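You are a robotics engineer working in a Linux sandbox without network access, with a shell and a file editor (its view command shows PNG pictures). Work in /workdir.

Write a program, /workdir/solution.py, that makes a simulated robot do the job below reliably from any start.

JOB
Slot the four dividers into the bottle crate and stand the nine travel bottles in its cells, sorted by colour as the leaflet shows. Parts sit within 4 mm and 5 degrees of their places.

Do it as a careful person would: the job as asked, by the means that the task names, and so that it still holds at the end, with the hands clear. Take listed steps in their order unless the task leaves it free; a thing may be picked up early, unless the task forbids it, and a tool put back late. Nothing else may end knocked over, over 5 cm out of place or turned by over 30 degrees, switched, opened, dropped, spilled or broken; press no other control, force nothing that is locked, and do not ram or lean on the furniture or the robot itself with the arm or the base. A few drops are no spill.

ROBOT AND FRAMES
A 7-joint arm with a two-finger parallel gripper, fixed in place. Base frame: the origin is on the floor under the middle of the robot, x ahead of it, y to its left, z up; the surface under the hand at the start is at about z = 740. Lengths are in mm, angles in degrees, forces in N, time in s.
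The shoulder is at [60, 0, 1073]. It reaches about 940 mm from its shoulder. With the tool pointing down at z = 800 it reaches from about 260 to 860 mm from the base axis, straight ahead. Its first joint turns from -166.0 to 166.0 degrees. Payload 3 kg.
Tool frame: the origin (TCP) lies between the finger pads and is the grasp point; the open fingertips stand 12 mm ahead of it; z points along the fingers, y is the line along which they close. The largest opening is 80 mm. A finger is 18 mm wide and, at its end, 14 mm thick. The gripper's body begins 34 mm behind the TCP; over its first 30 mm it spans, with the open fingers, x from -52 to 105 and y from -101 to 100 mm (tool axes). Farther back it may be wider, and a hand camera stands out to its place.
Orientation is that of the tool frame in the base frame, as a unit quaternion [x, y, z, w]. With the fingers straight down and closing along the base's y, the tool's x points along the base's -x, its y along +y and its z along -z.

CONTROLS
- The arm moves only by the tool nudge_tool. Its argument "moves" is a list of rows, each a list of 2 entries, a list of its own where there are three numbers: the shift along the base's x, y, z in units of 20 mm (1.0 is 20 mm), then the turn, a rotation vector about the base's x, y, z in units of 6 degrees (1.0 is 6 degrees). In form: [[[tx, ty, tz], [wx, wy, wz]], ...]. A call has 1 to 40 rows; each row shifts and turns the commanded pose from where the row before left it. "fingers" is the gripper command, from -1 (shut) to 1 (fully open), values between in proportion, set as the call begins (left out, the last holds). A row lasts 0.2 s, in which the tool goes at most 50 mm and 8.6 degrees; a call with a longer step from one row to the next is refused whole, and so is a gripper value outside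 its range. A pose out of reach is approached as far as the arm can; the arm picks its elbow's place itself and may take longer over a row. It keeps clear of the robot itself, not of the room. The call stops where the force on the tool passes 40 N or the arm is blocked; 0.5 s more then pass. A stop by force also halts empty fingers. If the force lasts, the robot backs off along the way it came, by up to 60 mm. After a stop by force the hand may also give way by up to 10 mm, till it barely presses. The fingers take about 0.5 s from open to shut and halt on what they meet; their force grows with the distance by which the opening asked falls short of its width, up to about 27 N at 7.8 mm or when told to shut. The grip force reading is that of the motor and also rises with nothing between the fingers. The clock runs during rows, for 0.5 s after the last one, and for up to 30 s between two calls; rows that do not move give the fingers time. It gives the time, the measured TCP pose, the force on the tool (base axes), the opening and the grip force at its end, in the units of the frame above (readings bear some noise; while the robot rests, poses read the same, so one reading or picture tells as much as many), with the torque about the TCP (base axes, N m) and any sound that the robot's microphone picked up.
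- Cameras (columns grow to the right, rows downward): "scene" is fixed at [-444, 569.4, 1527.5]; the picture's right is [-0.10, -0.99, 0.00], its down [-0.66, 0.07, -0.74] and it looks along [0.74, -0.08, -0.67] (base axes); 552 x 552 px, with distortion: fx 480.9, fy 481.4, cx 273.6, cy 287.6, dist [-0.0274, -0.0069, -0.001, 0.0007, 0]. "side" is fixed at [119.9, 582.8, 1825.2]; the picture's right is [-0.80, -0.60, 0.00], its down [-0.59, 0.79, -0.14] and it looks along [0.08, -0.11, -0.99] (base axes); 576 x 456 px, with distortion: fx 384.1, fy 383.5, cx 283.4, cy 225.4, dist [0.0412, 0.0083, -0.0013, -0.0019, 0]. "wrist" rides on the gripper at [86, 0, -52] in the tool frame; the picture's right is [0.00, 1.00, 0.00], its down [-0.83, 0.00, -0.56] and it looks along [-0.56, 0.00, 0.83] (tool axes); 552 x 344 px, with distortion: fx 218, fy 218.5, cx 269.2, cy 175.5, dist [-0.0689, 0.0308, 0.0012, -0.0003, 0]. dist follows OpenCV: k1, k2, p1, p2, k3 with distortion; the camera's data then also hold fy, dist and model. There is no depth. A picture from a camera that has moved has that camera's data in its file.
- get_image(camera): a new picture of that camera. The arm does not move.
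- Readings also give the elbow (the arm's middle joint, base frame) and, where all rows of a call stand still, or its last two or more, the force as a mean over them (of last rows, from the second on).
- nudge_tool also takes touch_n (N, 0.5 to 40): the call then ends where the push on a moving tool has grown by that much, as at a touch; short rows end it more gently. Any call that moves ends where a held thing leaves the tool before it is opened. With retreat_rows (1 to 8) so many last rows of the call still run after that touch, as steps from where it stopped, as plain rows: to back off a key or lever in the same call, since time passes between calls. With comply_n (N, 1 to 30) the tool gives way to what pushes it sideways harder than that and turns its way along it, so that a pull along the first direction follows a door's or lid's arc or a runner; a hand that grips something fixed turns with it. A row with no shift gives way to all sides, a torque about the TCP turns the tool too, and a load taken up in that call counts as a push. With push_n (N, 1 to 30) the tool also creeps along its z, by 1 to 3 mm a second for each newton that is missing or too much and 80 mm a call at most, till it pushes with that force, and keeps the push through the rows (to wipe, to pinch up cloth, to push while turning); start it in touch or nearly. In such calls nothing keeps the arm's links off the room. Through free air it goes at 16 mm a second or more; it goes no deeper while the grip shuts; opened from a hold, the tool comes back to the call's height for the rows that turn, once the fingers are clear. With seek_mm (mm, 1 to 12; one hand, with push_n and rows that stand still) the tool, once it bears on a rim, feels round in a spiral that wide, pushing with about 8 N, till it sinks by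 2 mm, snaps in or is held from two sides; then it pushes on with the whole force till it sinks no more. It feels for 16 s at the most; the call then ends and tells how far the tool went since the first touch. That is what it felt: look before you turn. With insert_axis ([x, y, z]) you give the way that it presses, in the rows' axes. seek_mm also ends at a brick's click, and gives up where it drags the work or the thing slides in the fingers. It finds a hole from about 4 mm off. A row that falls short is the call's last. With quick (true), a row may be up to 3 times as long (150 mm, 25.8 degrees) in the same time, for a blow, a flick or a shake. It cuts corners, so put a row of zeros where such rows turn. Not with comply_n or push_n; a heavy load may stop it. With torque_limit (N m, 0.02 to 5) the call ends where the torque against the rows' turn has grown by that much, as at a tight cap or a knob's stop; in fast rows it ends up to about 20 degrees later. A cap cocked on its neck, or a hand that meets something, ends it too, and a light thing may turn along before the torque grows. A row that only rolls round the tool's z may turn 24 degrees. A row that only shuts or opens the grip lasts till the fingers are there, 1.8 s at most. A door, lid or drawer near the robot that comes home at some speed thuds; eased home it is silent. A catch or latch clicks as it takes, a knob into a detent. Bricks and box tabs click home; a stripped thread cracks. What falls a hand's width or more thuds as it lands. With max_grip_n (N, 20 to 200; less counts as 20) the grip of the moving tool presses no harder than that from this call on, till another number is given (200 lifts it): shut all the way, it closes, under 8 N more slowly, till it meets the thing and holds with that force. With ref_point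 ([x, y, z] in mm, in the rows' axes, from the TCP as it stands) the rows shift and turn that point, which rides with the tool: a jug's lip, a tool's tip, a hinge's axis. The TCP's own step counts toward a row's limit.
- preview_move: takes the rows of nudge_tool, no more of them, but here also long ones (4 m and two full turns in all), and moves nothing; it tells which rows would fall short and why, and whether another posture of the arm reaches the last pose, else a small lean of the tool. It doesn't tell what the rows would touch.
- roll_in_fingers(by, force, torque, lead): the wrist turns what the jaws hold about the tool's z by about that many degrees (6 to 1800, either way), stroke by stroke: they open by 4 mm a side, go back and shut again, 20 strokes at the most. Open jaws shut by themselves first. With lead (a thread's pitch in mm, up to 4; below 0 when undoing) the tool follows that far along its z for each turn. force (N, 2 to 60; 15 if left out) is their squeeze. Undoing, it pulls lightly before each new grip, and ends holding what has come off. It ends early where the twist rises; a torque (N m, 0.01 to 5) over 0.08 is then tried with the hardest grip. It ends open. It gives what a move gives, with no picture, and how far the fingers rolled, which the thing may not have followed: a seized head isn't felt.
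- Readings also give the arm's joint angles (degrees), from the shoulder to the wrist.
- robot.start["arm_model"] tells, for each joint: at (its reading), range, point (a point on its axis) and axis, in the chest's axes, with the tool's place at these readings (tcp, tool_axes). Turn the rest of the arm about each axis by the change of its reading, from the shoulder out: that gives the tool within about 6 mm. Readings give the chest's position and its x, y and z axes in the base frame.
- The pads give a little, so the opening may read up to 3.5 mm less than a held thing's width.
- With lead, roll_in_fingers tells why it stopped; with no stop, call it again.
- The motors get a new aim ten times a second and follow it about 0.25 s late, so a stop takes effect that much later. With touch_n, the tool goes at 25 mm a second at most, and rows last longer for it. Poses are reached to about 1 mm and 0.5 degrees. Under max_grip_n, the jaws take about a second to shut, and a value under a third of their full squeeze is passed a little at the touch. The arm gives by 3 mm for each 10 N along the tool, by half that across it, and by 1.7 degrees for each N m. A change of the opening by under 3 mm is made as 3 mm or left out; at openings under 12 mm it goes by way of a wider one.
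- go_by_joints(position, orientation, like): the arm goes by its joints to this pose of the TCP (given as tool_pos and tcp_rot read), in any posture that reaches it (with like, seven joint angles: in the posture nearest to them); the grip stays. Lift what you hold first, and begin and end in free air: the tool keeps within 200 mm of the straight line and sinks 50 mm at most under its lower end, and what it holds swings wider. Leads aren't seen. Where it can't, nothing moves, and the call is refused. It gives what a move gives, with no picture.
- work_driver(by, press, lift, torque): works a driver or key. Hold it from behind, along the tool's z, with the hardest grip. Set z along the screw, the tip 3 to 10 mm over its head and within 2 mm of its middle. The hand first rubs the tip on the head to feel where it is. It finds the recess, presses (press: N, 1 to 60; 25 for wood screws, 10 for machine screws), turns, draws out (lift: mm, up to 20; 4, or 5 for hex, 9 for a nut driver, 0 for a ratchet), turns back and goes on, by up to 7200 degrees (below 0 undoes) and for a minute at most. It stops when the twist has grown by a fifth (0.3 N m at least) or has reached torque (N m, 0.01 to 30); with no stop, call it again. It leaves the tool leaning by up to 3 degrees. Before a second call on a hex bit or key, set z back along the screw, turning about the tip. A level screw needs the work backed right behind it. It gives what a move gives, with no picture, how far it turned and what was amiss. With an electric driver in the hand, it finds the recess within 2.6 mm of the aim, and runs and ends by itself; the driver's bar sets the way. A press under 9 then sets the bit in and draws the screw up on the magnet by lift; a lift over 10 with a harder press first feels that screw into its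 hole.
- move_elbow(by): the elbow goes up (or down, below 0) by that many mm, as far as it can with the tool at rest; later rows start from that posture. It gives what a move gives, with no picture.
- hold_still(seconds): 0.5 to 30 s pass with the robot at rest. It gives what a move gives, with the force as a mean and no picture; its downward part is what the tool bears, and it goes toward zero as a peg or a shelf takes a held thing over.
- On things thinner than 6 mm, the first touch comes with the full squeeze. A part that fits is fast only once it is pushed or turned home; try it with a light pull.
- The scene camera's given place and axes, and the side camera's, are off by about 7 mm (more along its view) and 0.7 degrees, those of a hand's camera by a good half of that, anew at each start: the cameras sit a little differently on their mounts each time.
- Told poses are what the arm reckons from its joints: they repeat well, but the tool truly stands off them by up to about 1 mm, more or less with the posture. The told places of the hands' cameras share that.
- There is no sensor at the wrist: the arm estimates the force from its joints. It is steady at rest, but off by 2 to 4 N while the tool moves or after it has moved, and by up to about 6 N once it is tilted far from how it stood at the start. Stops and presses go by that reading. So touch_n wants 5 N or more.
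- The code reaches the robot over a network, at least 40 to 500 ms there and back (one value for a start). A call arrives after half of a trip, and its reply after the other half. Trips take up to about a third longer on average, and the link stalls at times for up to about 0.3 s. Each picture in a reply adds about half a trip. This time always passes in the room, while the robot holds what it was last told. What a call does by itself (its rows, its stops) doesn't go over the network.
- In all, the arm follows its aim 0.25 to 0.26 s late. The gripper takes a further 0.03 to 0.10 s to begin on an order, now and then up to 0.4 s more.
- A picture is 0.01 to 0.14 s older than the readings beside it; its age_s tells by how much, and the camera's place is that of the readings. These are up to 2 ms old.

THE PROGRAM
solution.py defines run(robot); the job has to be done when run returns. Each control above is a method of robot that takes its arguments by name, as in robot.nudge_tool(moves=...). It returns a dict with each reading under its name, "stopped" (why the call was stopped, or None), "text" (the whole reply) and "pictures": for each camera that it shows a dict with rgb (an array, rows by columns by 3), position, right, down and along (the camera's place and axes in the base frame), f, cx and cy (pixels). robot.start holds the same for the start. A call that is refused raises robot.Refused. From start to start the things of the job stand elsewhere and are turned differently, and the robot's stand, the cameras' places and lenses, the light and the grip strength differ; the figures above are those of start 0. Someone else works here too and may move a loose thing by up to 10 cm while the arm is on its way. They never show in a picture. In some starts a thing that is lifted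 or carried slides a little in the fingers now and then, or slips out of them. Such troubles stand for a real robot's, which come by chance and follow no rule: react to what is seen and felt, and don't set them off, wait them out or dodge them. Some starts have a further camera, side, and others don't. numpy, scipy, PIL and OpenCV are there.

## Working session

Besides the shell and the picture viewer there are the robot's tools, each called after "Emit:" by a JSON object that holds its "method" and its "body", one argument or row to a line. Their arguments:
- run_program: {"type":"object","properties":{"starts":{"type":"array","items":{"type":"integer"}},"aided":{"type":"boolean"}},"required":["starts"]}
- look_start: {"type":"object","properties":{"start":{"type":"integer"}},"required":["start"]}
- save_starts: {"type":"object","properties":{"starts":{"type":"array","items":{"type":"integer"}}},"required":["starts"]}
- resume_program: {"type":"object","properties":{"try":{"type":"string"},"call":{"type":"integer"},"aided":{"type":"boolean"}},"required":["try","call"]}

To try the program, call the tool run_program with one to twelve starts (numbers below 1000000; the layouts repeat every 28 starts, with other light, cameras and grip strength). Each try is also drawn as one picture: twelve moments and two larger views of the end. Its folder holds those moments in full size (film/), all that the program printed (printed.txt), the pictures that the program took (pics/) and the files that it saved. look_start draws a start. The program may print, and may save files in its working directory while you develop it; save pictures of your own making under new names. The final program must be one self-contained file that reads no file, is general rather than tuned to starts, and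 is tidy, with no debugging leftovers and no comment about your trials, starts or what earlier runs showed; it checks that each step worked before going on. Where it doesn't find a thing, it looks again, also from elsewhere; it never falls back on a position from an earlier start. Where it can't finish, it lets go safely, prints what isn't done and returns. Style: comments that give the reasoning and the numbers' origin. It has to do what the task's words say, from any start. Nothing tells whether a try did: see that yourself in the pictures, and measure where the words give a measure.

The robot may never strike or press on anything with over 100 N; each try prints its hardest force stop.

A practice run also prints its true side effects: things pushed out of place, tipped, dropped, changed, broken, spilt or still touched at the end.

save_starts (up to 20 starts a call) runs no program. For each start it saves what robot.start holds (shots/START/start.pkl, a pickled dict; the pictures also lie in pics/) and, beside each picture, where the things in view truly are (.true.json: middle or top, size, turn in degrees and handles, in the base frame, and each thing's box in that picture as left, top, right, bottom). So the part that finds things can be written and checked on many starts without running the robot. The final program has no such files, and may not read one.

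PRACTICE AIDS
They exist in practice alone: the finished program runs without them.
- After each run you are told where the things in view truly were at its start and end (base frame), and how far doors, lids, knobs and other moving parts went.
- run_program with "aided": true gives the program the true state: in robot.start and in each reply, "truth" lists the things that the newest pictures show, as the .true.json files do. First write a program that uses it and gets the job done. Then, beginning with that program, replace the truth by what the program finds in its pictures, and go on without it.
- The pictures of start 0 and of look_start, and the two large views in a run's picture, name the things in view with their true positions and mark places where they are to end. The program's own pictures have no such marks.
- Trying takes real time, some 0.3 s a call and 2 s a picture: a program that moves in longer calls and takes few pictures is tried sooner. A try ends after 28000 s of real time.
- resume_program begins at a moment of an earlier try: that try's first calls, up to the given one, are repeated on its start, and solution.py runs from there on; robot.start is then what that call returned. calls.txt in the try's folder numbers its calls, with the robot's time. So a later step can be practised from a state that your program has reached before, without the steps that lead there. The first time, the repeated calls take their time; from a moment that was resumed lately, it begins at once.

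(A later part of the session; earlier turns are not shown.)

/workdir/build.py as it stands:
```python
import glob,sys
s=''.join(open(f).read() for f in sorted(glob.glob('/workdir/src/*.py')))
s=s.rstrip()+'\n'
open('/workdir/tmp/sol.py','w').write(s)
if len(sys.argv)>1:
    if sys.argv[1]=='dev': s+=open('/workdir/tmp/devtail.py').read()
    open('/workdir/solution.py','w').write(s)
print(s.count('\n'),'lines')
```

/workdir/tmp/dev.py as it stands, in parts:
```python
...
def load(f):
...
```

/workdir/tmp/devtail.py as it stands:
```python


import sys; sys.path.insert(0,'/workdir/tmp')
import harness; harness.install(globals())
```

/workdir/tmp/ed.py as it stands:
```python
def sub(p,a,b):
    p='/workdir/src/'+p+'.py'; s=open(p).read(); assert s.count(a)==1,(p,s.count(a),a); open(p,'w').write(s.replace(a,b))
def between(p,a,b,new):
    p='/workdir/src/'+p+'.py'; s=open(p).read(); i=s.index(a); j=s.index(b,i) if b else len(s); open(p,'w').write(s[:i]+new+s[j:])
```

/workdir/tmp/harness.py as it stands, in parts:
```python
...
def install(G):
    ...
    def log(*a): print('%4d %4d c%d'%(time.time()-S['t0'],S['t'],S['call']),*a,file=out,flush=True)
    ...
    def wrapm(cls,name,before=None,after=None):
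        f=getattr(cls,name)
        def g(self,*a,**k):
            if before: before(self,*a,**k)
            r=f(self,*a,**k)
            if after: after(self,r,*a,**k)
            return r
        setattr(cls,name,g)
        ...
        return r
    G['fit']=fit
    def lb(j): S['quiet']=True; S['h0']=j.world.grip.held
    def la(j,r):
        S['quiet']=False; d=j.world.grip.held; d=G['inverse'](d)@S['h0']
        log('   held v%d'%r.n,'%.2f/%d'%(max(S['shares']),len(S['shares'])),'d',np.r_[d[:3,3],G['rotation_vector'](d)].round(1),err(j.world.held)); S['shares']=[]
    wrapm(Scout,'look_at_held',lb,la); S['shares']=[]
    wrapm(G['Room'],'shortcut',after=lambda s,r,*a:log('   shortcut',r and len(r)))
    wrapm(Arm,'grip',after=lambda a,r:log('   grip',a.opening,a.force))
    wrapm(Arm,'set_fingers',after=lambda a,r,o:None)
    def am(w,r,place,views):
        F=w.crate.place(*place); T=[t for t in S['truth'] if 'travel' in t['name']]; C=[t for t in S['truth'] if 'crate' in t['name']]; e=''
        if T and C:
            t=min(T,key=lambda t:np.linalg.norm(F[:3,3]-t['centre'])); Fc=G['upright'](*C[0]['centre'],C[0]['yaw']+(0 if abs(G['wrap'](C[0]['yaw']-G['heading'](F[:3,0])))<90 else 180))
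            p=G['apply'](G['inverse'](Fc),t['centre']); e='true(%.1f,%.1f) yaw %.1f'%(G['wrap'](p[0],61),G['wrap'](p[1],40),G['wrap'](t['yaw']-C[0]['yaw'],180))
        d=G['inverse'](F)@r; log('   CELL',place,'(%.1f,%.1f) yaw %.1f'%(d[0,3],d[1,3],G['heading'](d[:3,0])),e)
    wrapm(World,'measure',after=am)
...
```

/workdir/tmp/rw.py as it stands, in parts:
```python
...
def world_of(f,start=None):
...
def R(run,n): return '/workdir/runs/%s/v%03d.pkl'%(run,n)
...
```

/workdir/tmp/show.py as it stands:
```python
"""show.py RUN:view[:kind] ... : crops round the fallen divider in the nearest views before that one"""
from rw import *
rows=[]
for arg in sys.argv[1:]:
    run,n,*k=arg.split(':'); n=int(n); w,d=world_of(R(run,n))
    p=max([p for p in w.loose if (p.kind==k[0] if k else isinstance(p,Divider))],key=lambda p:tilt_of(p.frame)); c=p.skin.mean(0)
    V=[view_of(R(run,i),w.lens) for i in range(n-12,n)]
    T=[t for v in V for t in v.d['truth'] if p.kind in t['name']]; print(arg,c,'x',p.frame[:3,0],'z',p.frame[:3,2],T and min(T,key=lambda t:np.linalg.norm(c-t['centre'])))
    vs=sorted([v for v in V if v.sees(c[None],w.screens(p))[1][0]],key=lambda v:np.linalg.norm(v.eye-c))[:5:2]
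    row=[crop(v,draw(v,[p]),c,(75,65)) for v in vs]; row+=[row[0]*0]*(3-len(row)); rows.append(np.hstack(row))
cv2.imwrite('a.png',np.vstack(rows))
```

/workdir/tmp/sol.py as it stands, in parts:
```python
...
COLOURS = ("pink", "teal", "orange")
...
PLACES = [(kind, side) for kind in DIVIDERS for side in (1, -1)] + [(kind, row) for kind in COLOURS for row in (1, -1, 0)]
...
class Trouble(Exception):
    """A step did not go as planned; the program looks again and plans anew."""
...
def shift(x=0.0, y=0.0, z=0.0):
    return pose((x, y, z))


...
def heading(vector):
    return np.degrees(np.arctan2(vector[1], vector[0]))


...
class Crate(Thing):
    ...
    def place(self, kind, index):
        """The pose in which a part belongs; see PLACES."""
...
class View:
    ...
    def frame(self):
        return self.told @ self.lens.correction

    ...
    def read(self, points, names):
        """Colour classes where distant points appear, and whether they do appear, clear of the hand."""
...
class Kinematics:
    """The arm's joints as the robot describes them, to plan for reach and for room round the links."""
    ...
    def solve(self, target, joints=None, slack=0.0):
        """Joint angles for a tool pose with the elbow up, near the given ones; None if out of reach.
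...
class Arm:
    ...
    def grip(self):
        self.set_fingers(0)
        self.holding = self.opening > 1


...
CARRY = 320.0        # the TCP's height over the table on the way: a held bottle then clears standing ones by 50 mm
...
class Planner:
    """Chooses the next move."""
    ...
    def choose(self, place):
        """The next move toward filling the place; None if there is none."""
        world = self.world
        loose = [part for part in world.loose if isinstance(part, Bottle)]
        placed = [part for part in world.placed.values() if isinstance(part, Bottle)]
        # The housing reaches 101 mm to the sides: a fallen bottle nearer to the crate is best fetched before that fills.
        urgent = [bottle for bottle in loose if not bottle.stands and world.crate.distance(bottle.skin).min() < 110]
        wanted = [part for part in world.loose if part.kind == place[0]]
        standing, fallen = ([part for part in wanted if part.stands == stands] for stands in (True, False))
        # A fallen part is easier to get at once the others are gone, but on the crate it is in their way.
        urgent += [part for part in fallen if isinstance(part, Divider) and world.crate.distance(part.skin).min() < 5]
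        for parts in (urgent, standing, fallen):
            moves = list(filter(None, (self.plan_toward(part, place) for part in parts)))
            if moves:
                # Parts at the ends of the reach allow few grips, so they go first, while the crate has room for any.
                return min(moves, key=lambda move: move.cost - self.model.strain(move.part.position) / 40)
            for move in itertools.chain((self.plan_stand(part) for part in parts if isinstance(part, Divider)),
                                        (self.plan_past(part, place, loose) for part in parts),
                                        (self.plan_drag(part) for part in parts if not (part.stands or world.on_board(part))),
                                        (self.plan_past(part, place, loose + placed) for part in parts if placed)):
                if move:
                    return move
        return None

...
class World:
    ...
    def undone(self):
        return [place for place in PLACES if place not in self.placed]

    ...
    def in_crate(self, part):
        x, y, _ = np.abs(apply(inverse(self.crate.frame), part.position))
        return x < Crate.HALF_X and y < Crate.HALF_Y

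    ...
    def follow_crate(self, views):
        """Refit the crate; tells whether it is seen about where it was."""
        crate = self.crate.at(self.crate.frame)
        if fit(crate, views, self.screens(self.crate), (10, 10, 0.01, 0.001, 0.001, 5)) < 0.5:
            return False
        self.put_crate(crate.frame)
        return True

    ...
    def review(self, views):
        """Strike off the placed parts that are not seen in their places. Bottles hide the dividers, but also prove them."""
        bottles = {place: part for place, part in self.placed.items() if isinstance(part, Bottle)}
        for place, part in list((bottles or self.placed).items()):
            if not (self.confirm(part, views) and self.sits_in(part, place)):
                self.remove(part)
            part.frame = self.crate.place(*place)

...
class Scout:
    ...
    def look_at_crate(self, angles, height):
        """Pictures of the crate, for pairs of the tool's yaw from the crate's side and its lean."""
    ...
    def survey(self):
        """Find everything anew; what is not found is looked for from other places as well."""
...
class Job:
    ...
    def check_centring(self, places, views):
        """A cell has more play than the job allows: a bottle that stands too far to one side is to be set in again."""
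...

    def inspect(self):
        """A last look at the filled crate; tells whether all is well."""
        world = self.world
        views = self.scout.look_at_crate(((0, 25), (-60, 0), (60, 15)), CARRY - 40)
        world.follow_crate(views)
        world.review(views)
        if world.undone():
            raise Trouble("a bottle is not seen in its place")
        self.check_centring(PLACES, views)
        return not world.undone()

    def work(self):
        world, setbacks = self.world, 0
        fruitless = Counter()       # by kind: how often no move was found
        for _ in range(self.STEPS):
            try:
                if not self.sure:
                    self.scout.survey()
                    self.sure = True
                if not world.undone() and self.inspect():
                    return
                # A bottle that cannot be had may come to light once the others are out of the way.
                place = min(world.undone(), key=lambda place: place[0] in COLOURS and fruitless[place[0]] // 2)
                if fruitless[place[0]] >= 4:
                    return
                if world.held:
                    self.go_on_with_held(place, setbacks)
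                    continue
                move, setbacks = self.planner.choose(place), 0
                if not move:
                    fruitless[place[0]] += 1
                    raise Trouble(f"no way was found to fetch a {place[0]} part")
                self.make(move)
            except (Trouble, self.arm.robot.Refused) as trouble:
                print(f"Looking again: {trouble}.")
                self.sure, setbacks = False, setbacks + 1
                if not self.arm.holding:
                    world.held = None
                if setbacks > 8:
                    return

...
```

```bash
cd /workdir; grep -n "MOVE\|PRINT\|CELL\|survey\|  ! " runs/022_start319/trace.txt | sed -n '22,80p' | cut -c1-200; for s in 316 325; do grep -B7 "fell short" runs/022_start$s/trace.txt | cut -c1-220; done
```

```text
146: 377  543 c324 MOVE ('teal', 0) teal [ 235. -450.  814.] tilt 0 grip [ 0.  0. 54.] w 48 open 66 lean 0/0 -> ('teal', 0) [ 492. -252.  815.] tilt 0 d0
156: 395  580 c342    ! nudge_tool stopped in row 1: the held thing left the tool [] [490.9, -250.6, 913.1] [-0.1, -0.5, -1.4] [0.06, 0.02, -0.17] 0.0
157: 395  580 c342 PRINT Looking again: the part slipped out of the fingers.
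158: 395  580 c342 survey from v103
159: 422  612 c374 surveyed to v118 {} [-86. -64. -42. -20.   2.] table 739.3 boards 2 True []
160: 422  612 c374 MOVE ('orange', 1) orange [ 171. -416.  814.] tilt 0 grip [ 0.  0. 44.] w 30 open 48 lean 0/0 -> ('orange', 1) [ 477. -323.  815.] tilt 0 d0
173: 442  658 c398    CELL ('orange', 1) (-0.3,0.6) yaw -0.2 true(0.5,0.3) yaw -1.0
174: 442  658 c398 MOVE ('orange', -1) orange [ 331. -408.  814.] tilt 0 grip [ 0.  0. 44.] w 30 open 48 lean 0/0 -> ('orange', -1) [ 421. -266.  815.] tilt 0 d0
187: 465  700 c422    CELL ('orange', -1) (0.3,0.1) yaw 1.3 true(0.5,1.1) yaw 1.0
188: 469  700 c422 MOVE ('orange', 0) orange [ 336. -535.  814.] tilt 0 grip [ 0.  0. 54.] w 48 open 66 lean 0/0 -> ('orange', 0) [ 449. -295.  815.] tilt 0 d0
203: 494  755 c448    CELL ('orange', 0) (1.8,-0.2) yaw -2.0 true(1.2,0.0) yaw -2.0
215: 499  767 c459    CELL ('pink', 1) (-0.0,-0.1) yaw -1.9 true(-0.5,0.3) yaw -2.0
217: 499  767 c459    CELL ('pink', -1) (-0.4,0.2) yaw -1.8 true(-0.5,1.1) yaw -2.0
219: 499  767 c459    CELL ('pink', 0) (0.7,-0.5) yaw -0.6 true(0.2,0.0) yaw 0.0
221: 500  767 c459    CELL ('teal', 1) (0.3,0.3) yaw 1.4 true(-0.0,1.0) yaw 1.0
223: 500  767 c459    CELL ('teal', -1) (0.3,0.5) yaw 1.0 true(-0.0,0.4) yaw 1.0
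225: 500  767 c459    CELL ('teal', 0) (2.2,-2.8) yaw 0.0 true(2.1,-2.1) yaw 1.0
227: 500  767 c459    CELL ('orange', 1) (0.1,0.1) yaw -0.2 true(0.5,0.3) yaw -1.0
229: 500  767 c459    CELL ('orange', -1) (0.5,0.4) yaw -0.0 true(0.5,1.1) yaw 1.0
231: 500  767 c459    CELL ('orange', 0) (1.3,-0.2) yaw -2.1 true(1.2,0.0) yaw -2.0
232: 506  767 c459 MOVE ('teal', 0) teal [ 520. -280.  815.] tilt 0 grip [ 0.  0. 54.] w 48 open 57 lean 8/7 -> None [ 600. -120.  807.] tilt 0 d1
240: 534  817 c480 MOVE ('teal', 1) teal [ 601. -120.  806.] tilt 0 grip [ 0.  0. 54.] w 48 open 66 lean 0/0 -> ('teal', 1) [ 520. -280.  815.] tilt 0 d0
246: 543  846 c492    ! go_by_joints the held thing left the tool [] [591.6, -147.9, 1059.5] [-0.4, -0.2, -0.7] [0.06, -0.12, 0.02] 0.0
247: 543  846 c492 PRINT Looking again: the part slipped out of the fingers.
248: 543  846 c492 survey from v147
249: 562  878 c523 surveyed to v162 {} [-86. -64. -42. -20.   2.] table 739.3 boards 2 True []
250: 565  878 c523 MOVE ('teal', 1) teal [ 591. -149.  806.] tilt 0 grip [ 0.  0. 54.] w 48 open 66 lean 0/0 -> ('teal', 1) [ 521. -280.  815.] tilt 0 d0
263: 583  928 c548    CELL ('teal', 1) (-0.8,-0.6) yaw 1.6 true(-1.4,-0.4) yaw 2.0
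275: 588  941 c559    CELL ('pink', 1) (-0.0,0.1) yaw -1.7 true(-0.5,0.3) yaw -2.0
277: 588  941 c559    CELL ('pink', -1) (-0.6,0.3) yaw -1.5 true(-0.5,1.1) yaw -2.0
279: 588  941 c559    CELL ('pink', 0) (0.7,-0.3) yaw -0.0 true(0.2,0.0) yaw 0.0
281: 588  941 c559    CELL ('teal', 1) (-1.0,-0.8) yaw 1.5 true(-1.4,-0.4) yaw 2.0
283: 588  941 c559    CELL ('teal', -1) (0.2,0.7) yaw 0.9 true(-0.0,0.4) yaw 1.0
285: 588  941 c559    CELL ('teal', 0) (2.2,-2.8) yaw 0.1 true(2.1,-2.1) yaw 1.0
287: 588  941 c559    CELL ('orange', 1) (0.1,0.3) yaw -0.1 true(0.5,0.3) yaw -1.0
289: 588  941 c559    CELL ('orange', -1) (0.4,0.6) yaw 0.3 true(0.5,1.1) yaw 1.0
291: 588  941 c559    CELL ('orange', 0) (1.0,-0.1) yaw -2.0 true(1.2,0.0) yaw -2.0
292: 597  941 c559 MOVE ('teal', 0) teal [ 520. -280.  815.] tilt 0 grip [ 0.  0. 54.] w 48 open 57 lean 8/7 -> None [ 600. -120.  807.] tilt 0 d1
295: 610  955 c563 NOMOVE ('teal', 0)
296: 610  955 c563 PRINT Looking again: no way was found to fetch a teal part.
297: 610  955 c563 survey from v172
298: 629  993 c594 surveyed to v187 {} [-86. -64. -42. -20.   2.] table 739.3 boards 2 True []
310: 635 1011 c606    CELL ('pink', 1) (-0.1,-0.0) yaw -1.7 true(-0.5,0.3) yaw -2.0
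312: 635 1011 c606    CELL ('pink', -1) (-0.4,0.3) yaw -1.6 true(-0.5,1.1) yaw -2.0
314: 635 1011 c606    CELL ('pink', 0) (0.7,-0.4) yaw -0.8 true(0.2,0.0) yaw 0.0
316: 636 1011 c606    CELL ('teal', 1) (-0.8,-1.0) yaw 1.6 true(-1.4,-0.4) yaw 2.0
318: 636 1011 c606    CELL ('teal', -1) (0.2,0.6) yaw 1.0 true(-0.0,0.4) yaw 1.0
320: 636 1011 c606    CELL ('orange', 1) (0.1,0.2) yaw -0.0 true(0.5,0.3) yaw -1.0
322: 636 1011 c606    CELL ('orange', -1) (0.4,0.5) yaw -0.2 true(0.5,1.1) yaw 1.0
324: 636 1011 c606    CELL ('orange', 0) (1.3,-0.3) yaw -0.8 true(1.2,0.0) yaw -2.0
 599 1103 c490 MOVE ('orange', 0) orange [653. -75. 754.] tilt 89 grip [0. 5. 1.] w 52 open 70 lean 1/0 -> None [660. -80. 756.] tilt 89 d1
 601 1110 c493    fit v142 0.87 d [0.1 0.1 0.4 0.1 0.1 0. ] orange@[653.3 -75.3 753.7] tilt90.0 err[ 0.8 -1.2 -0.6] yaw0.5 ttilt90
 601 1110 c493    fit v142 0.87 d [-0.   0.1  0.   0.1 -0.   0. ] orange@[653.3 -75.3 753.8] tilt90.1 err[ 0.8 -1.2 -0.6] yaw0.5 ttilt90
 604 1125 c496    fit v143 0.78 d [-0.1  1.3 -0.1 -0.1 -0.1  0.1] orange@[653.2 -75.4 755.1] tilt89.9 err[ 0.7  0.1 -0.7] yaw0.4 ttilt90
 604 1125 c496    fit v143 0.75 d [-0.   0.3  0.1 -0.1 -0.   0.1] orange@[653.3 -75.4 755.4] tilt89.8 err[ 0.6  0.4 -0.6] yaw0.4 ttilt90
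 606 1132 c499    grip 49.9 [-2.2 -0.7 -1.3]
 607 1134 c500    shortcut 29
 618 1160 c503 PRINT Looking again: the arm fell short.
 448  721 c376 MOVE ('orange', 0) orange [ 717. -216.  755.] tilt 90 grip [0. 0. 0.] w 52 open 70 lean 0/0 -> None [ 720. -200.  756.] tilt 89 d1
 453  732 c379    fit v107 0.94 d [ 0.1 -0.2 -0.1 -0.   0.2 -0. ] orange@[ 716.5 -215.5  755. ] tilt90.7 err[-0.5 -0.   0.6] yaw0.2 ttilt90
 453  732 c379    fit v107 0.93 d [ 0.  -0.2 -0.  -0.  -0.  -0. ] orange@[ 716.5 -215.4  754.8] tilt90.7 err[-0.4 -0.2  0.5] yaw0.2 ttilt90
 458  744 c382    fit v108 0.87 d [ 0.  -0.1  0.4 -0.  -0.  -0. ] orange@[ 716.9 -215.5  754.9] tilt90.7 err[-0.5 -0.1  1. ] yaw0.2 ttilt90
 458  744 c382    fit v108 0.86 d [ 0.   0.2  0.1 -0.1  0.1 -0.1] orange@[ 717.  -215.5  755.2] tilt90.5 err[-0.4  0.2  1.1] yaw0.2 ttilt90
 460  751 c385    grip 49.8 [-1.2  0.8  1.6]
 461  753 c386    shortcut 30
 475  779 c389 PRINT Looking again: the arm fell short.
```

```bash
cd /workdir; grep -E "^ *(38[5-9]|39[0-2])\b" runs/022_start325/calls.txt | cut -c1-420; grep -A12 "fell short" runs/022_start325/trace.txt | cut -c1-200; ls runs/022_start325 | grep -v pkl
```

```text
385 751.0 s nudge_tool
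386 753.0 s nudge_tool
387 761.8 s nudge_tool
388 770.6 s nudge_tool
389 779.0 s nudge_tool
390 781.3 s nudge_tool
391 784.5 s go_by_joints
392 784.8 s get_image
 475  779 c389 PRINT Looking again: the arm fell short.
 475  779 c389 survey from v109
 511  840 c439 surveyed to v124 {} [-39. -17.   5.  27.  49.] table 739.9 boards 2 True []
 523  868 c450    fit v126 0.92 d [ 0.6  0.1 -2.2  0.8  0.3 -0.4] orange@[602.2 319.4 755. ] tilt90.8 err[-0.4 -0.1 -2.2] yaw-0.0 ttilt90
 529  868 c450 MOVE ('orange', 0) orange [602. 319. 755.] tilt 90 grip [0. 0. 0.] w 52 open 70 lean 0/0 -> None [ 720. -120.  756.] tilt 89 d1
 531  876 c453    fit v127 0.91 d [ 0.1 -0.2 -0.7 -0.   0.   0. ] orange@[602.9 319.4 754.8] tilt90.8 err[-0.3 -0.2 -2.9] yaw-0.0 ttilt90
 531  876 c453    fit v127 0.94 d [ 0.1 -0.1 -0.  -0.  -0.   0. ] orange@[603.  319.3 754.7] tilt90.7 err[-0.2 -0.4 -3. ] yaw-0.0 ttilt90
 535  888 c456    fit v128 0.93 d [-0.1  0.2  0.7  0.  -0.1  0. ] orange@[602.2 319.4 755. ] tilt90.8 err[-0.4  0.  -2.2] yaw-0.1 ttilt90
 535  888 c456    fit v128 0.92 d [ 0.   0.1  0.  -0.   0.1  0. ] orange@[602.2 319.4 755.1] tilt90.8 err[-0.4  0.1 -2.2] yaw-0.0 ttilt90
 537  894 c459    grip 49.9 [-2.  -0.1  2.4]
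 537  896 c460    shortcut None
 549  925 c471    fit v131 0.85 d [1.  0.4 0.8 0.8 0.2 0.1] orange@[ 720.2 -121.3  755.3] tilt90.8 err[ 1.1  0.2 -0.6] yaw-0.1 ttilt90
 550  925 c471 MOVE ('orange', 0) orange [ 720. -121.  755.] tilt 90 grip [ 0.  4. 38.] w 52 open 70 lean 45/45 -> None [ 720. -120.  808.] tilt 0 d1
calls.txt
film
film.png
pics
printed.txt
solution.py
trace.txt
```

```bash
cd /workdir/tmp; cat > a20.py <<'E'
from rw import *
for run,n,lay in(('022_start325',108,17),('022_start316',143,8)):
    w,d=world_of(R(run,n)); st=pickle.load(open('/workdir/shots/%d/start.pkl'%lay,'rb')); K=Kinematics(st); P=Planner(K,w)
    print(st['arm_model']['range'])
    w,d=world_of(R(run,n-1)); P=Planner(K,w)
    m=P.choose(w.undone()[0]); a=m.part.frame@m.grip.frame; b=m.goal.frame@m.grip.held
    print(K.solve(shift(z=45)@a,slack=5),K.solve(shift(z=45)@b,slack=5),heading(a[:3,0]),heading(b[:3,0]), m.goal.frame[:3,3], heading(m.part.frame[:3,2]),heading(m.goal.frame[:3,2]))
    d2=pickle.load(open(R(run,n+1),'rb')); print(d2['tool'][:3,3])
E
python3 a20.py; ls ../runs/022_start325/pics | head -5
```

```text
[[-164.0, 164.0], [-99.0, 99.0], [-164.0, 164.0], [6.0, 174.0], [-164.0, 164.0], [-33.0, 179.0], [-209.0, 119.0]]
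[ -18.06   45.91   -0.09   91.21   -0.21   43.58 -195.97] [-16.84  45.11  -0.    92.7    0.    42.18  30.02] -1.9888720547866896 133.1416012322617 [ 720.  -200.   756.4] -1.9888720547866896 133.1416012322617
[ 330.7 -221.7 1069.7]
[[-164.0, 164.0], [-99.0, 99.0], [-164.0, 164.0], [6.0, 174.0], [-164.0, 164.0], [-33.0, 179.0], [-209.0, 119.0]]
[  -6.18   32.39   -0.87  116.36   -2.02   30.85 -190.64] [ -7.57  33.    -0.   114.59  -0.    32.41  30.02] 5.450210964702305 142.40535663140855 [660.   -80.   756.02] 5.450210964702305 142.40535663140855
[ 352.1 -193.1 1069.7]
000_scene.json
000_scene.png
000_side.json
000_side.png
000_wrist.json
```

```bash
cd /workdir; grep -h -A1 "shortcut" runs/01[5-9]*/trace.txt runs/02*/trace.txt | grep -v '^--' | awk '/shortcut/{n=$NF; getline; print n, ($0 ~ /PRINT|!/ ? substr($0,15,70) : "ok")}' | sort -n | uniq -c
```

```text
      1 None     ! nudge_tool stopped in row 6: the held thing left the tool [] [72
      1 None     ! nudge_tool stopped in row 8: TOUCH [] [761.2, 241.5, 766.0] [-3.
     27 None ok
      1 2     ! nudge_tool stopped in row 4: the held thing left the tool [] [71
      7 2 ok
      2 3 ok
      1 4     ! nudge_tool stopped in row 2: TOUCH [] [539.9, 520.3, 772.0] [-0.
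      1 7 ok
      1 8 ok
      2 9 ok
      1 10 ok
      2 11 ok
      1 12     ! nudge_tool stopped in row 6: the held thing left the tool [] [68
      3 12 ok
      2 13 ok
      3 14 ok
      1 15     ! nudge_tool stopped in row 2: TOUCH [] [718.3, 68.7, 761.8] [-1.0
      1 16     ! nudge_tool stopped in row 40: the held thing left the tool [] [6
      2 16 ok
      3 18 ok
      1 19     ! nudge_tool stopped in row 25: the held thing left the tool [] [6
      1 19  PRINT Looking again: the arm fell short.
      3 19 ok
      1 21 ok
      3 22 ok
      2 23 ok
      3 24 ok
      1 25 ok
      1 27     ! nudge_tool stopped in row 5: the held thing left the tool [] [56
      1 27 ok
      2 28 ok
      1 29  PRINT Looking again: the arm fell short.
      2 29 ok
      1 30  PRINT Looking again: the arm fell short.
      1 33 ok
```

```bash
cd /workdir; python3 - <<'E'
import sys; sys.path.insert(0,'tmp')
from ed import *
sub('60_plan','''        wanted = [part for part in world.loose if part.kind == place[0]]
''','''        urgent += [bottle for bottle in loose if bottle.stands and world.in_crate(bottle)]     # before it is hemmed in
        wanted = [part for part in world.loose if part.kind == place[0]]
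''')
sub('80_job','''    def inspect(self):
        """A last look at the filled crate; tells whether all is well."""
        world = self.world
        views = self.scout.look_at_crate(((0, 25), (-60, 0), (60, 15)), CARRY - 40)
        world.follow_crate(views)
        world.review(views)
        if world.undone():
            raise Trouble("a bottle is not seen in its place")
        self.check_centring(PLACES, views)
        return not world.undone()
''','''    def inspect(self):
        """A close look at the bottles in the crate; tells whether all places are then well filled."""
        world, filled = self.world, len(self.world.placed)
        views = self.scout.look_at_crate(((0, 25), (-60, 0), (60, 15)), CARRY - 40)
        world.follow_crate(views)
        world.review(views)
        if len(world.placed) < filled:
            raise Trouble("a bottle is not seen in its place")
        self.check_centring(list(world.placed), views)
        return not world.undone()

    def reorient(self):
        """Survey the table. A bottle that is found to have fallen into its cell may stand anywhere in it."""
        world, undone = self.world, self.world.undone()
        self.scout.survey()
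        self.sure = True
        if not world.held and any(place in world.placed and place[0] in COLOURS for place in undone):
            self.inspect()
''')
sub('80_job','''                    self.scout.survey()
                    self.sure = True
                if not world.undone()''','''                    self.reorient()
                if not world.undone()''')
s=open('tmp/harness.py').read()
s=s.replace("    wrapm(Arm,'grip',","""    def fin(a,r,reply,target):
        if not r and not reply['stopped']: log('   SHORT',G['gap_between'](a.tool,target),reply['joint angles'],reply['text'][:400].replace('\\n',' | '))
    wrapm(Arm,'finish',after=fin)
    wrapm(Arm,'grip',""",1)
open('tmp/harness.py','w').write(s)
E
python3 build.py dev
```

```text
2280 lines
```

Emit:
{"method": "run_program", "body": {
  "starts": [327,328,329,330,332,334,335],
  "aided": true
}}

```text
start 327: the program ran to its end; ended at 955 s after 451 calls; force stops 0; side effects: none; picture: runs/023_start327/film.png
truly, at the start (base frame, mm): long divider middle [737.0, 417.0, 783.0], turned -96.0 degrees; short divider middle [611.0, 430.0, 783.0], turned -96.0 degrees; long divider middle [671.0, 383.0, 783.0], turned -96.0 degrees; short divider middle [546.0, 396.0, 783.0], turned -96.0 degrees; pink travel bottle middle [614.0, -208.0, 814.0], turned -88.0 degrees; pink travel bottle middle [545.0, -90.0, 814.0], turned -171.0 degrees; pink travel bottle middle [815.0, -178.0, 755.0], turned 90.0 degrees; teal travel bottle middle [723.0, -108.0, 814.0], turned 59.0 degrees; teal travel bottle middle [615.0, -289.0, 814.0], turned 97.0 degrees; teal travel bottle middle [540.0, -180.0, 814.0], turned -149.0 degrees; orange travel bottle middle [550.0,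 -251.0, 814.0], turned -20.0 degrees; orange travel bottle middle [680.0, -234.0, 814.0], turned -100.0 degrees; orange travel bottle middle [649.0, -139.0, 814.0], turned -6.0 degrees; bottle crate middle [625.0, 70.0, 767.0], turned -90.0 degrees; parts board middle [614.0, -208.0, 744.0], turned -94.0 degrees
truly, at the end (base frame, mm): long divider middle [645.0, 70.0, 784.0], turned 90.0 degrees; short divider middle [625.0, 40.0, 784.0], turned -180.0 degrees; long divider middle [605.0, 70.0, 784.0], turned 90.0 degrees; short divider middle [626.0, 101.0, 784.0], turned -180.0 degrees; pink travel bottle middle [584.0, 131.0, 815.0], turned 90.0 degrees; pink travel bottle middle [666.0, 131.0, 815.0], turned 91.0 degrees; pink travel bottle middle [624.0, 131.0, 815.0], turned -90.0 degrees; teal travel bottle middle [587.0, 71.0, 815.0], turned -88.0 degrees; teal travel bottle middle [626.0, 71.0, 815.0], turned -90.0 degrees; teal travel bottle middle [665.0, 70.0, 815.0], turned 90.0 degrees; orange travel bottle middle [665.0, 10.0, 815.0], turned 90.0 degrees; orange travel bottle middle [584.0, 9.0, 815.0], turned 88.0 degrees; orange travel bottle middle [625.0, 8.0, 815.0], turned -89.0 degrees; bottle crate middle [625.0, 70.0, 767.0], turned -90.0 degrees; leaflet middle [932.0, 61.0, 873.0], turned -97.0 degrees; parts board middle [614.0, -208.0, 744.0], turned -94.0 degrees

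start 328: the program ran to its end; ended at 854 s after 458 calls; force stops 0; side effects: none; picture: runs/023_start328/film.png
truly, at the start (base frame, mm): long divider middle [123.0, 795.0, 783.0], turned -60.0 degrees; short divider middle [13.0, 732.0, 783.0], turned -60.0 degrees; long divider middle [89.0, 729.0, 783.0], turned -60.0 degrees; short divider middle [-21.0, 667.0, 783.0], turned -60.0 degrees; pink travel bottle middle [497.0, 260.0, 814.0], turned 166.0 degrees; pink travel bottle middle [307.0, 305.0, 755.0], turned -97.0 degrees; pink travel bottle middle [631.0, 325.0, 814.0], turned 103.0 degrees; teal travel bottle middle [404.0, 395.0, 792.0], turned -123.0 degrees; teal travel bottle middle [628.0, 254.0, 814.0], turned 152.0 degrees; teal travel bottle middle [443.0, 202.0, 814.0], turned 16.0 degrees; orange travel bottle middle [532.0, 186.0, 814.0], turned 152.0 degrees; orange travel bottle middle [564.0, 358.0, 814.0], turned 70.0 degrees; orange travel bottle middle [432.0, 321.0, 814.0], turned -1.0 degrees; parts board middle [51.0, 730.0, 751.0], turned -60.0 degrees; bottle crate middle [286.0, 457.0, 767.0], turned -45.0 degrees
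truly, at the end (base frame, mm): long divider middle [300.0, 471.0, 784.0], turned -45.0 degrees; short divider middle [307.0, 436.0, 784.0], turned -135.0 degrees; long divider middle [272.0, 443.0, 784.0], turned -45.0 degrees; short divider middle [265.0, 478.0, 784.0], turned -135.0 degrees; pink travel bottle middle [271.0, 529.0, 815.0], turned -45.0 degrees; pink travel bottle middle [242.0, 499.0, 815.0], turned -44.0 degrees; pink travel bottle middle [214.0, 472.0, 815.0], turned 135.0 degrees; teal travel bottle middle [286.0, 458.0, 815.0], turned -46.0 degrees; teal travel bottle middle [315.0, 485.0, 815.0], turned -45.0 degrees; teal travel bottle middle [259.0, 428.0, 815.0], turned 136.0 degrees; orange travel bottle middle [358.0, 442.0, 815.0], turned -43.0 degrees; orange travel bottle middle [330.0, 415.0, 815.0], turned -44.0 degrees; orange travel bottle middle [301.0, 386.0, 815.0], turned -44.0 degrees; bottle crate middle [286.0, 457.0, 767.0], turned -45.0 degrees; leaflet middle [558.0, 691.0, 873.0], turned -50.0 degrees

start 329: the program ran to its end; ended at 1141 s after 478 calls; force stops 0; side effects: none; picture: runs/023_start329/film.png
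truly, at the start (base frame, mm): long divider middle [182.0, 823.0, 783.0], turned -29.0 degrees; short divider middle [119.0, 713.0, 783.0], turned -29.0 degrees; long divider middle [186.0, 749.0, 783.0], turned -29.0 degrees; short divider middle [124.0, 639.0, 783.0], turned -29.0 degrees; pink travel bottle middle [528.0, 232.0, 814.0], turned 48.0 degrees; pink travel bottle middle [428.0, 254.0, 814.0], turned -108.0 degrees; pink travel bottle middle [703.0, 252.0, 814.0], turned 23.0 degrees; teal travel bottle middle [633.0, 452.0, 755.0], turned 136.0 degrees; teal travel bottle middle [647.0, 202.0, 814.0], turned 42.0 degrees; teal travel bottle middle [490.0, 169.0, 814.0], turned -45.0 degrees; orange travel bottle middle [555.0, 110.0, 814.0], turned -44.0 degrees; orange travel bottle middle [581.0, 297.0, 814.0], turned -169.0 degrees; orange travel bottle middle [476.0, 323.0, 814.0], turned 171.0 degrees; bottle crate middle [357.0, 456.0, 767.0], turned -45.0 degrees; parts board middle [552.0, 237.0, 744.0], turned -42.0 degrees
truly, at the end (base frame, mm): long divider middle [343.0, 442.0, 784.0], turned 135.0 degrees; short divider middle [336.0, 478.0, 784.0], turned -135.0 degrees; long divider middle [371.0, 470.0, 784.0], turned 135.0 degrees; short divider middle [379.0, 435.0, 784.0], turned -135.0 degrees; pink travel bottle middle [343.0, 529.0, 815.0], turned -46.0 degrees; pink travel bottle middle [286.0, 471.0, 815.0], turned -47.0 degrees; pink travel bottle middle [315.0, 500.0, 815.0], turned -46.0 degrees; teal travel bottle middle [385.0, 486.0, 815.0], turned -47.0 degrees; teal travel bottle middle [355.0, 458.0, 815.0], turned -45.0 degrees; teal travel bottle middle [329.0, 429.0, 815.0], turned 133.0 degrees; orange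 travel bottle middle [429.0, 442.0, 815.0], turned 134.0 degrees; orange travel bottle middle [372.0, 385.0, 815.0], turned 136.0 degrees; orange travel bottle middle [400.0, 414.0, 815.0], turned -43.0 degrees; bottle crate middle [357.0, 456.0, 767.0], turned -45.0 degrees; parts board middle [552.0, 237.0, 744.0], turned -42.0 degrees

start 330: the program ran to its end; ended at 1358 s after 635 calls; force stops 0; side effects: none; picture: runs/023_start330/film.png
truly, at the start (base frame, mm): long divider middle [684.0, 512.0, 783.0], turned -69.0 degrees; short divider middle [566.0, 466.0, 783.0], turned -69.0 degrees; long divider middle [641.0, 452.0, 783.0], turned -69.0 degrees; short divider middle [523.0, 406.0, 783.0], turned -69.0 degrees; pink travel bottle middle [559.0, -101.0, 814.0], turned 121.0 degrees; pink travel bottle middle [460.0, -26.0, 814.0], turned 92.0 degrees; pink travel bottle middle [732.0, -216.0, 806.0], turned 104.0 degrees; teal travel bottle middle [721.0, 78.0, 755.0], turned 2.0 degrees; teal travel bottle middle [621.0, -187.0, 814.0], turned 31.0 degrees; teal travel bottle middle [465.0, -124.0, 814.0], turned 151.0 degrees; orange travel bottle middle [456.0, -220.0, 814.0], turned 135.0 degrees; orange travel bottle middle [637.0, -114.0, 814.0], turned 137.0 degrees; orange travel bottle middle [524.0, -6.0, 814.0], turned -8.0 degrees; bottle crate middle [575.0, 170.0, 767.0], turned -90.0 degrees; parts board middle [603.0, 459.0, 751.0], turned -69.0 degrees
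truly, at the end (base frame, mm): long divider middle [595.0, 170.0, 784.0], turned -90.0 degrees; short divider middle [575.0, 140.0, 784.0], turned -180.0 degrees; long divider middle [555.0, 170.0, 784.0], turned -90.0 degrees; short divider middle [575.0, 201.0, 784.0], turned -180.0 degrees; pink travel bottle middle [615.0, 231.0, 815.0], turned 92.0 degrees; pink travel bottle middle [535.0, 232.0, 815.0], turned -90.0 degrees; pink travel bottle middle [575.0, 232.0, 815.0], turned -90.0 degrees; teal travel bottle middle [575.0, 171.0, 815.0], turned 91.0 degrees; teal travel bottle middle [615.0, 171.0, 815.0], turned -89.0 degrees; teal travel bottle middle [535.0, 170.0, 815.0], turned -88.0 degrees; orange travel bottle middle [575.0, 109.0, 815.0], turned -91.0 degrees; orange travel bottle middle [617.0, 110.0, 815.0], turned -88.0 degrees; orange travel bottle middle [535.0, 109.0, 815.0], turned 90.0 degrees; bottle crate middle [575.0, 170.0, 767.0], turned -90.0 degrees; leaflet middle [922.0, 234.0, 873.0], turned -90.0 degrees; parts board middle [599.0, 457.0, 751.0], turned -69.0 degrees

start 332: the program ran to its end; ended at 736 s after 395 calls; force stops 0; side effects: none; picture: runs/023_start332/film.png
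truly, at the start (base frame, mm): long divider middle [590.0, 503.0, 783.0], turned -105.0 degrees; short divider middle [468.0, 536.0, 783.0], turned -105.0 degrees; long divider middle [520.0, 480.0, 783.0], turned -105.0 degrees; short divider middle [398.0, 513.0, 783.0], turned -105.0 degrees; pink travel bottle middle [454.0, -76.0, 814.0], turned -87.0 degrees; pink travel bottle middle [411.0, 23.0, 814.0], turned 118.0 degrees; pink travel bottle middle [635.0, -164.0, 806.0], turned -175.0 degrees; teal travel bottle middle [563.0, 28.0, 814.0], turned -140.0 degrees; teal travel bottle middle [471.0, -174.0, 814.0], turned 46.0 degrees; teal travel bottle middle [394.0, -56.0, 814.0], turned 79.0 degrees; orange travel bottle middle [394.0, -144.0, 814.0], turned 60.0 degrees; orange travel bottle middle [536.0, -92.0, 814.0], turned 139.0 degrees; orange travel bottle middle [486.0, 10.0, 814.0], turned -100.0 degrees; parts board middle [454.0, -76.0, 744.0], turned -93.0 degrees
truly, at the end (base frame, mm): long divider middle [495.0, 220.0, 784.0], turned -90.0 degrees; short divider middle [475.0, 190.0, 784.0], turned -180.0 degrees; long divider middle [455.0, 220.0, 784.0], turned -90.0 degrees; short divider middle [475.0, 250.0, 784.0], turned 180.0 degrees; pink travel bottle middle [476.0, 282.0, 815.0], turned 91.0 degrees; pink travel bottle middle [516.0, 281.0, 815.0], turned 91.0 degrees; pink travel bottle middle [435.0, 282.0, 815.0], turned -89.0 degrees; teal travel bottle middle [475.0, 220.0, 815.0], turned 89.0 degrees; teal travel bottle middle [435.0, 220.0, 815.0], turned 91.0 degrees; teal travel bottle middle [516.0, 220.0, 815.0], turned -89.0 degrees; orange travel bottle middle [514.0, 159.0, 815.0], turned 90.0 degrees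; orange travel bottle middle [434.0, 160.0, 815.0], turned 90.0 degrees; orange travel bottle middle [475.0, 158.0, 815.0], turned 88.0 degrees; bottle crate middle [475.0, 220.0, 767.0], turned -90.0 degrees; parts board middle [488.0, 510.0, 751.0], turned -105.0 degrees; leaflet middle [845.0, 197.0, 873.0], turned -88.0 degrees

start 334: the program ran to its end; ended at 1029 s after 506 calls; force stops 0; side effects: none; picture: runs/023_start334/film.png
truly, at the start (base frame, mm): long divider middle [183.0, 816.0, 783.0], turned -17.0 degrees; short divider middle [147.0, 695.0, 783.0], turned -17.0 degrees; long divider middle [203.0, 745.0, 783.0], turned -17.0 degrees; short divider middle [167.0, 624.0, 783.0], turned -17.0 degrees; pink travel bottle middle [558.0, 280.0, 814.0], turned 140.0 degrees; pink travel bottle middle [405.0, 271.0, 814.0], turned -151.0 degrees; pink travel bottle middle [820.0, 250.0, 755.0], turned -64.0 degrees; teal travel bottle middle [561.0, 415.0, 814.0], turned -80.0 degrees; teal travel bottle middle [618.0, 223.0, 814.0], turned -58.0 degrees; teal travel bottle middle [468.0, 204.0, 814.0], turned -171.0 degrees; orange travel bottle middle [546.0, 155.0, 814.0], turned -28.0 degrees; orange travel bottle middle [646.0, 332.0, 814.0], turned 58.0 degrees; orange travel bottle middle [471.0, 351.0, 814.0], turned -9.0 degrees; parts board middle [555.0, 256.0, 744.0], turned -48.0 degrees
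truly, at the end (base frame, mm): long divider middle [343.0, 442.0, 784.0], turned 135.0 degrees; short divider middle [378.0, 435.0, 784.0], turned -135.0 degrees; long divider middle [372.0, 471.0, 784.0], turned 135.0 degrees; short divider middle [336.0, 478.0, 784.0], turned -135.0 degrees; pink travel bottle middle [285.0, 471.0, 815.0], turned 134.0 degrees; pink travel bottle middle [343.0, 529.0, 815.0], turned 137.0 degrees; pink travel bottle middle [314.0, 499.0, 815.0], turned 135.0 degrees; teal travel bottle middle [358.0, 456.0, 815.0], turned 134.0 degrees; teal travel bottle middle [328.0, 428.0, 815.0], turned 137.0 degrees; teal travel bottle middle [386.0, 485.0, 815.0], turned 134.0 degrees; orange travel bottle middle [401.0, 414.0, 815.0], turned 135.0 degrees; orange travel bottle middle [372.0, 385.0, 815.0], turned -44.0 degrees; orange travel bottle middle [429.0, 443.0, 815.0], turned -44.0 degrees; bottle crate middle [357.0, 456.0, 767.0], turned -45.0 degrees; leaflet middle [637.0, 599.0, 873.0], turned -51.0 degrees; parts board middle [555.0, 256.0, 744.0], turned -48.0 degrees

start 335: the program ran to its end; ended at 756 s after 385 calls; force stops 0; side effects: none; picture: runs/023_start335/film.png
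truly, at the start (base frame, mm): long divider middle [647.0, 615.0, 783.0], turned -83.0 degrees; short divider middle [522.0, 599.0, 783.0], turned -83.0 degrees; long divider middle [590.0, 567.0, 783.0], turned -83.0 degrees; short divider middle [465.0, 552.0, 783.0], turned -83.0 degrees; pink travel bottle middle [534.0, -61.0, 814.0], turned -82.0 degrees; pink travel bottle middle [439.0, 23.0, 814.0], turned -82.0 degrees; pink travel bottle middle [629.0, -166.0, 814.0], turned -171.0 degrees; teal travel bottle middle [580.0, 65.0, 814.0], turned -79.0 degrees; teal travel bottle middle [537.0, -149.0, 814.0], turned -97.0 degrees; teal travel bottle middle [417.0, -39.0, 814.0], turned 1.0 degrees; orange travel bottle middle [475.0, -167.0, 814.0], turned 135.0 degrees; orange travel bottle middle [617.0, -74.0, 814.0], turned 35.0 degrees; orange travel bottle middle [530.0, 27.0, 814.0], turned -97.0 degrees; parts board middle [534.0, -61.0, 744.0], turned -88.0 degrees
truly, at the end (base frame, mm): long divider middle [505.0, 220.0, 784.0], turned -90.0 degrees; short divider middle [526.0, 190.0, 784.0], turned 180.0 degrees; long divider middle [545.0, 220.0, 784.0], turned -90.0 degrees; short divider middle [525.0, 251.0, 784.0], turned 180.0 degrees; pink travel bottle middle [526.0, 281.0, 815.0], turned 90.0 degrees; pink travel bottle middle [566.0, 282.0, 815.0], turned -91.0 degrees; pink travel bottle middle [484.0, 281.0, 815.0], turned -92.0 degrees; teal travel bottle middle [526.0, 222.0, 815.0], turned 90.0 degrees; teal travel bottle middle [484.0, 221.0, 815.0], turned -91.0 degrees; teal travel bottle middle [566.0, 220.0, 815.0], turned -90.0 degrees; orange travel bottle middle [567.0, 159.0, 815.0], turned -87.0 degrees;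 orange travel bottle middle [485.0, 160.0, 815.0], turned 90.0 degrees; orange travel bottle middle [526.0, 160.0, 815.0], turned 91.0 degrees; bottle crate middle [525.0, 220.0, 767.0], turned -90.0 degrees; leaflet middle [835.0, 306.0, 873.0], turned -93.0 degrees; parts board middle [534.0, -61.0, 744.0], turned -88.0 degrees
```

```bash
cd /workdir; python3 tmp/sm.py 023; grep -h SHORT runs/023*/trace.txt | cut -c1-500
```

```text
023_start327 <v29 p91> l1 l-1 s1 s-1 p1 p-1 p_(t90) p*(t91) p0 t1 t-1 t0x o1 o-1 o0x END 474s | off 2.2 yaw 2.3
023_start328 <v20 p92t51> t*(t50) p_(t91) l1 l-1 s1 s-1 p1 p-1 p*(t90) p0 t1 t-1 slid(c336 0,6,r1,0) t0x o1 slid(c387 -2,19,r1,0) o-1 o0x slid(c435 1,17,r-0,-4) ! END 433s | off 1.4 yaw 1.3
023_start329 <v17 t91> t_(t90) 
     c60[the arm fell short.] <v31> t_(t90) t*(t90) l1 l-1 s1 s-1 p1 p-1 p0x t1 t-1 t0x o1 o-1 o0x END 505s | off 2.3 yaw 2.1
023_start330 <v20 t91> t_(t90) l1 l-1 s1 s-1 p1 !!go 
     c196[SLIP.] <v73 t91p91> p_(t90) p1 p-1 p*(t92) p0 t1 
     c354!! stopped in row 6: the held thing left the tool [] 
     c354[SLIP.] <v118 t91t92> t1 t_(t92) 
     c424!! stopped in row 6: the held thing left the tool [] 
     c424[SLIP.] <v142 t91t90> t*(t90) t-1 t*(t90) t0x slid(c538 -1,14,r0,5) o1 o-1 o0x slid(c614 1,0,r-0,5) END 605s | off 1.9 yaw 2.5
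023_start332 <v20> l1 l-1 s1 s-1 p1 p-1 p0 t1 t-1 t0x o1 slid(c324 -3,14,r1,1) o-1 o0x END 354s | off 1.1 yaw 1.5
023_start334 <v20 p91> l1 l-1 l-1 s1 s-1 p1 p-1 p_(t91) p*(t90) p0 slid(c275 2,5,r1,0) t1 t-1 t0x o1 !!go 
     c371[SLIP.] <v118 o91> o1 o-1 o*(t91) o0x END 484s | off 1.8 yaw 1.7
023_start335 <v17> l1 l-1 s1 s-1 p1 p-1 p0 t1 t-1 t0x o1 o-1 o0x END 368s | off 2.5 yaw 3.2
 113  157 c60    SHORT (np.float64(5.0159656973164575), np.float64(0.6066086279470657)) [67.1, 60.0, -37.7, 78.3, 40.3, 55.2, 40.2] t: 157.2 | tool_pos: [619.9, 464.9, 800.4] | tcp_rot: [0.174, 0.985, 0.001, -0.001] | wrist_force: [0.2, -0.4, -1.9] | ft_torque: [0.12, 0.15, -0.3] | finger_gap: 49.7 | grasp_force: 43.9 | joint angles: [67.1, 60.0, -37.7, 78.3, 40.3, 55.2, 40.2] | elbow: [225.9, 262.9, 1173.9] | joints allow a turn about the tool's z of: [80.0, -290.0] | chest position: [-0.0, 0.1
```

```bash
cd /workdir/tmp; python3 show.py 021_start290:60:long 021_start290:64:long 021_start293:67:long 021_start307:266:short 2>&1 | cut -c1-330; grep -A9 "MOVE.* w 70" ../runs/021_start290/trace.txt | cut -c1-200; python3 -c "
import cv2; im=cv2.imread('a.png'); print(im.shape); cv2.imwrite('a.png',cv2.resize(im,None,fx=0.8,fy=0.8,interpolation=cv2.INTER_AREA))"
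```

```text
Traceback (most recent call last):
  File "/workdir/tmp/show.py", line 6, in <module>
    p=max([p for p in w.loose if (p.kind==k[0] if k else isinstance(p,Divider))],key=lambda p:tilt_of(p.frame)); c=p.skin.mean(0)
ValueError: max() iterable argument is empty
 147  222 c128 MOVE ('long', -1) long [194. 585. 752.] tilt 82 grip [-21.  14. -35.] w 70 open 80 lean 7/0 -> None [584.  81. 883.] tilt 89 d1
 150  230 c131    fit v46 0.93 d [-0.5 -0.5  0.8 -0.1 -0.3  0.1] long@[219.  562.1 747.1] tilt82.6 err[-1.5  0.1  0. ] yaw-0.0 ttilt81
 150  230 c131    fit v46 0.91 d [-0.1 -0.3  0.  -0.  -0.   0.1] long@[219.  562.2 746.7] tilt82.6 err[-1.5 -0.3  0. ] yaw-0.0 ttilt81
 153  242 c134    fit v47 0.96 d [ 0.3 -0.6 -0.5 -0.3  0.4 -0.1] long@[219.2 561.7 746.2] tilt82.3 err[-1.4 -0.7 -0.5] yaw0.3 ttilt81
 153  242 c134    fit v47 0.97 d [-0.1 -0.4 -0.  -0.2  0.  -0. ] long@[219.3 561.9 745.7] tilt82.1 err[-1.5 -1.2 -0.5] yaw0.3 ttilt81
 155  248 c137    ! nudge_tool stopped in row 1: TOUCH [] [235.0, 575.8, 759.5] [-0.7, 0.9, -0.8] [-0.21, 0.09, 0.16] 79.9
 155  250 c138    grip 0.0 [-1.2  0.1 -0.7]
 156  252 c139 PRINT Looking again: the fingers missed the long divider.
 156  252 c139 survey from v48
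 187  287 c171 surveyed to v63 {} [-7. 15. 37. 59. 81.] table 739.3 boards 2 True [('long', 91)]
(280, 960, 3)
```

View /workdir/tmp/a.png

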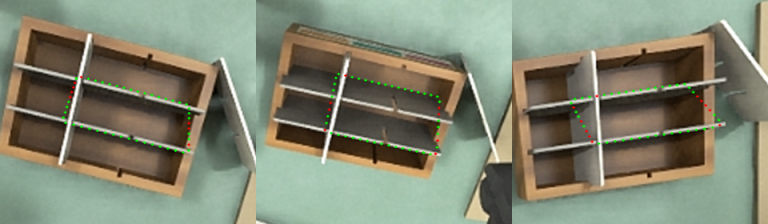

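```bash
cd /workdir/tmp; python3 show.py 021_start290:37:long 021_start290:63:long 021_start293:66:long 021_start307:265:short 2>&1 | cut -c1-330;  python3 -c "
import cv2; im=cv2.imread('a.png'); print(im.shape); cv2.imwrite('a.png',cv2.resize(im,None,fx=0.8,fy=0.8,interpolation=cv2.INTER_AREA))"
```

```text
021_start290:37:long [218.34 562.23 746.37] x [-0.69 -0.72 -0.  ] z [-0.72  0.69  0.13] {'name': 'long divider', 'centre': [218.0, 561.0, 747.0], 'size': [188.0, 3.0, 70.0], 'yaw': -134.0, 'tilt': 81, 'foot_top_z': [740.0, 754.0]}
021_start290:63:long [249.92 532.25 741.13] x [-0.7  -0.71  0.  ] z [-0.71  0.7  -0.02] {'name': 'long divider', 'centre': [250.0, 531.0, 741.0], 'size': [188.0, 3.0, 70.0], 'yaw': -135.0, 'tilt': 90, 'foot_top_z': [740.0, 743.0]}
021_start293:66:long [526.09 433.93 745.1 ] x [0.66 0.75 0.  ] z [ 0.75 -0.66  0.12] {'name': 'long divider', 'centre': [525.0, 434.0, 747.0], 'size': [188.0, 3.0, 70.0], 'yaw': -131.0, 'tilt': 81, 'foot_top_z': [740.0, 753.0]}
021_start307:265:short [523.77 249.15 783.27] x [-1.   -0.01 -0.  ] z [ 0. -0. -1.] {'name': 'short divider', 'centre': [524.0, 251.0, 784.0], 'size': [125.0, 3.0, 70.0], 'yaw': 0.0, 'tilt': 0, 'foot_top_z': [749.0, 819.0]}
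(1040, 900, 3)
```

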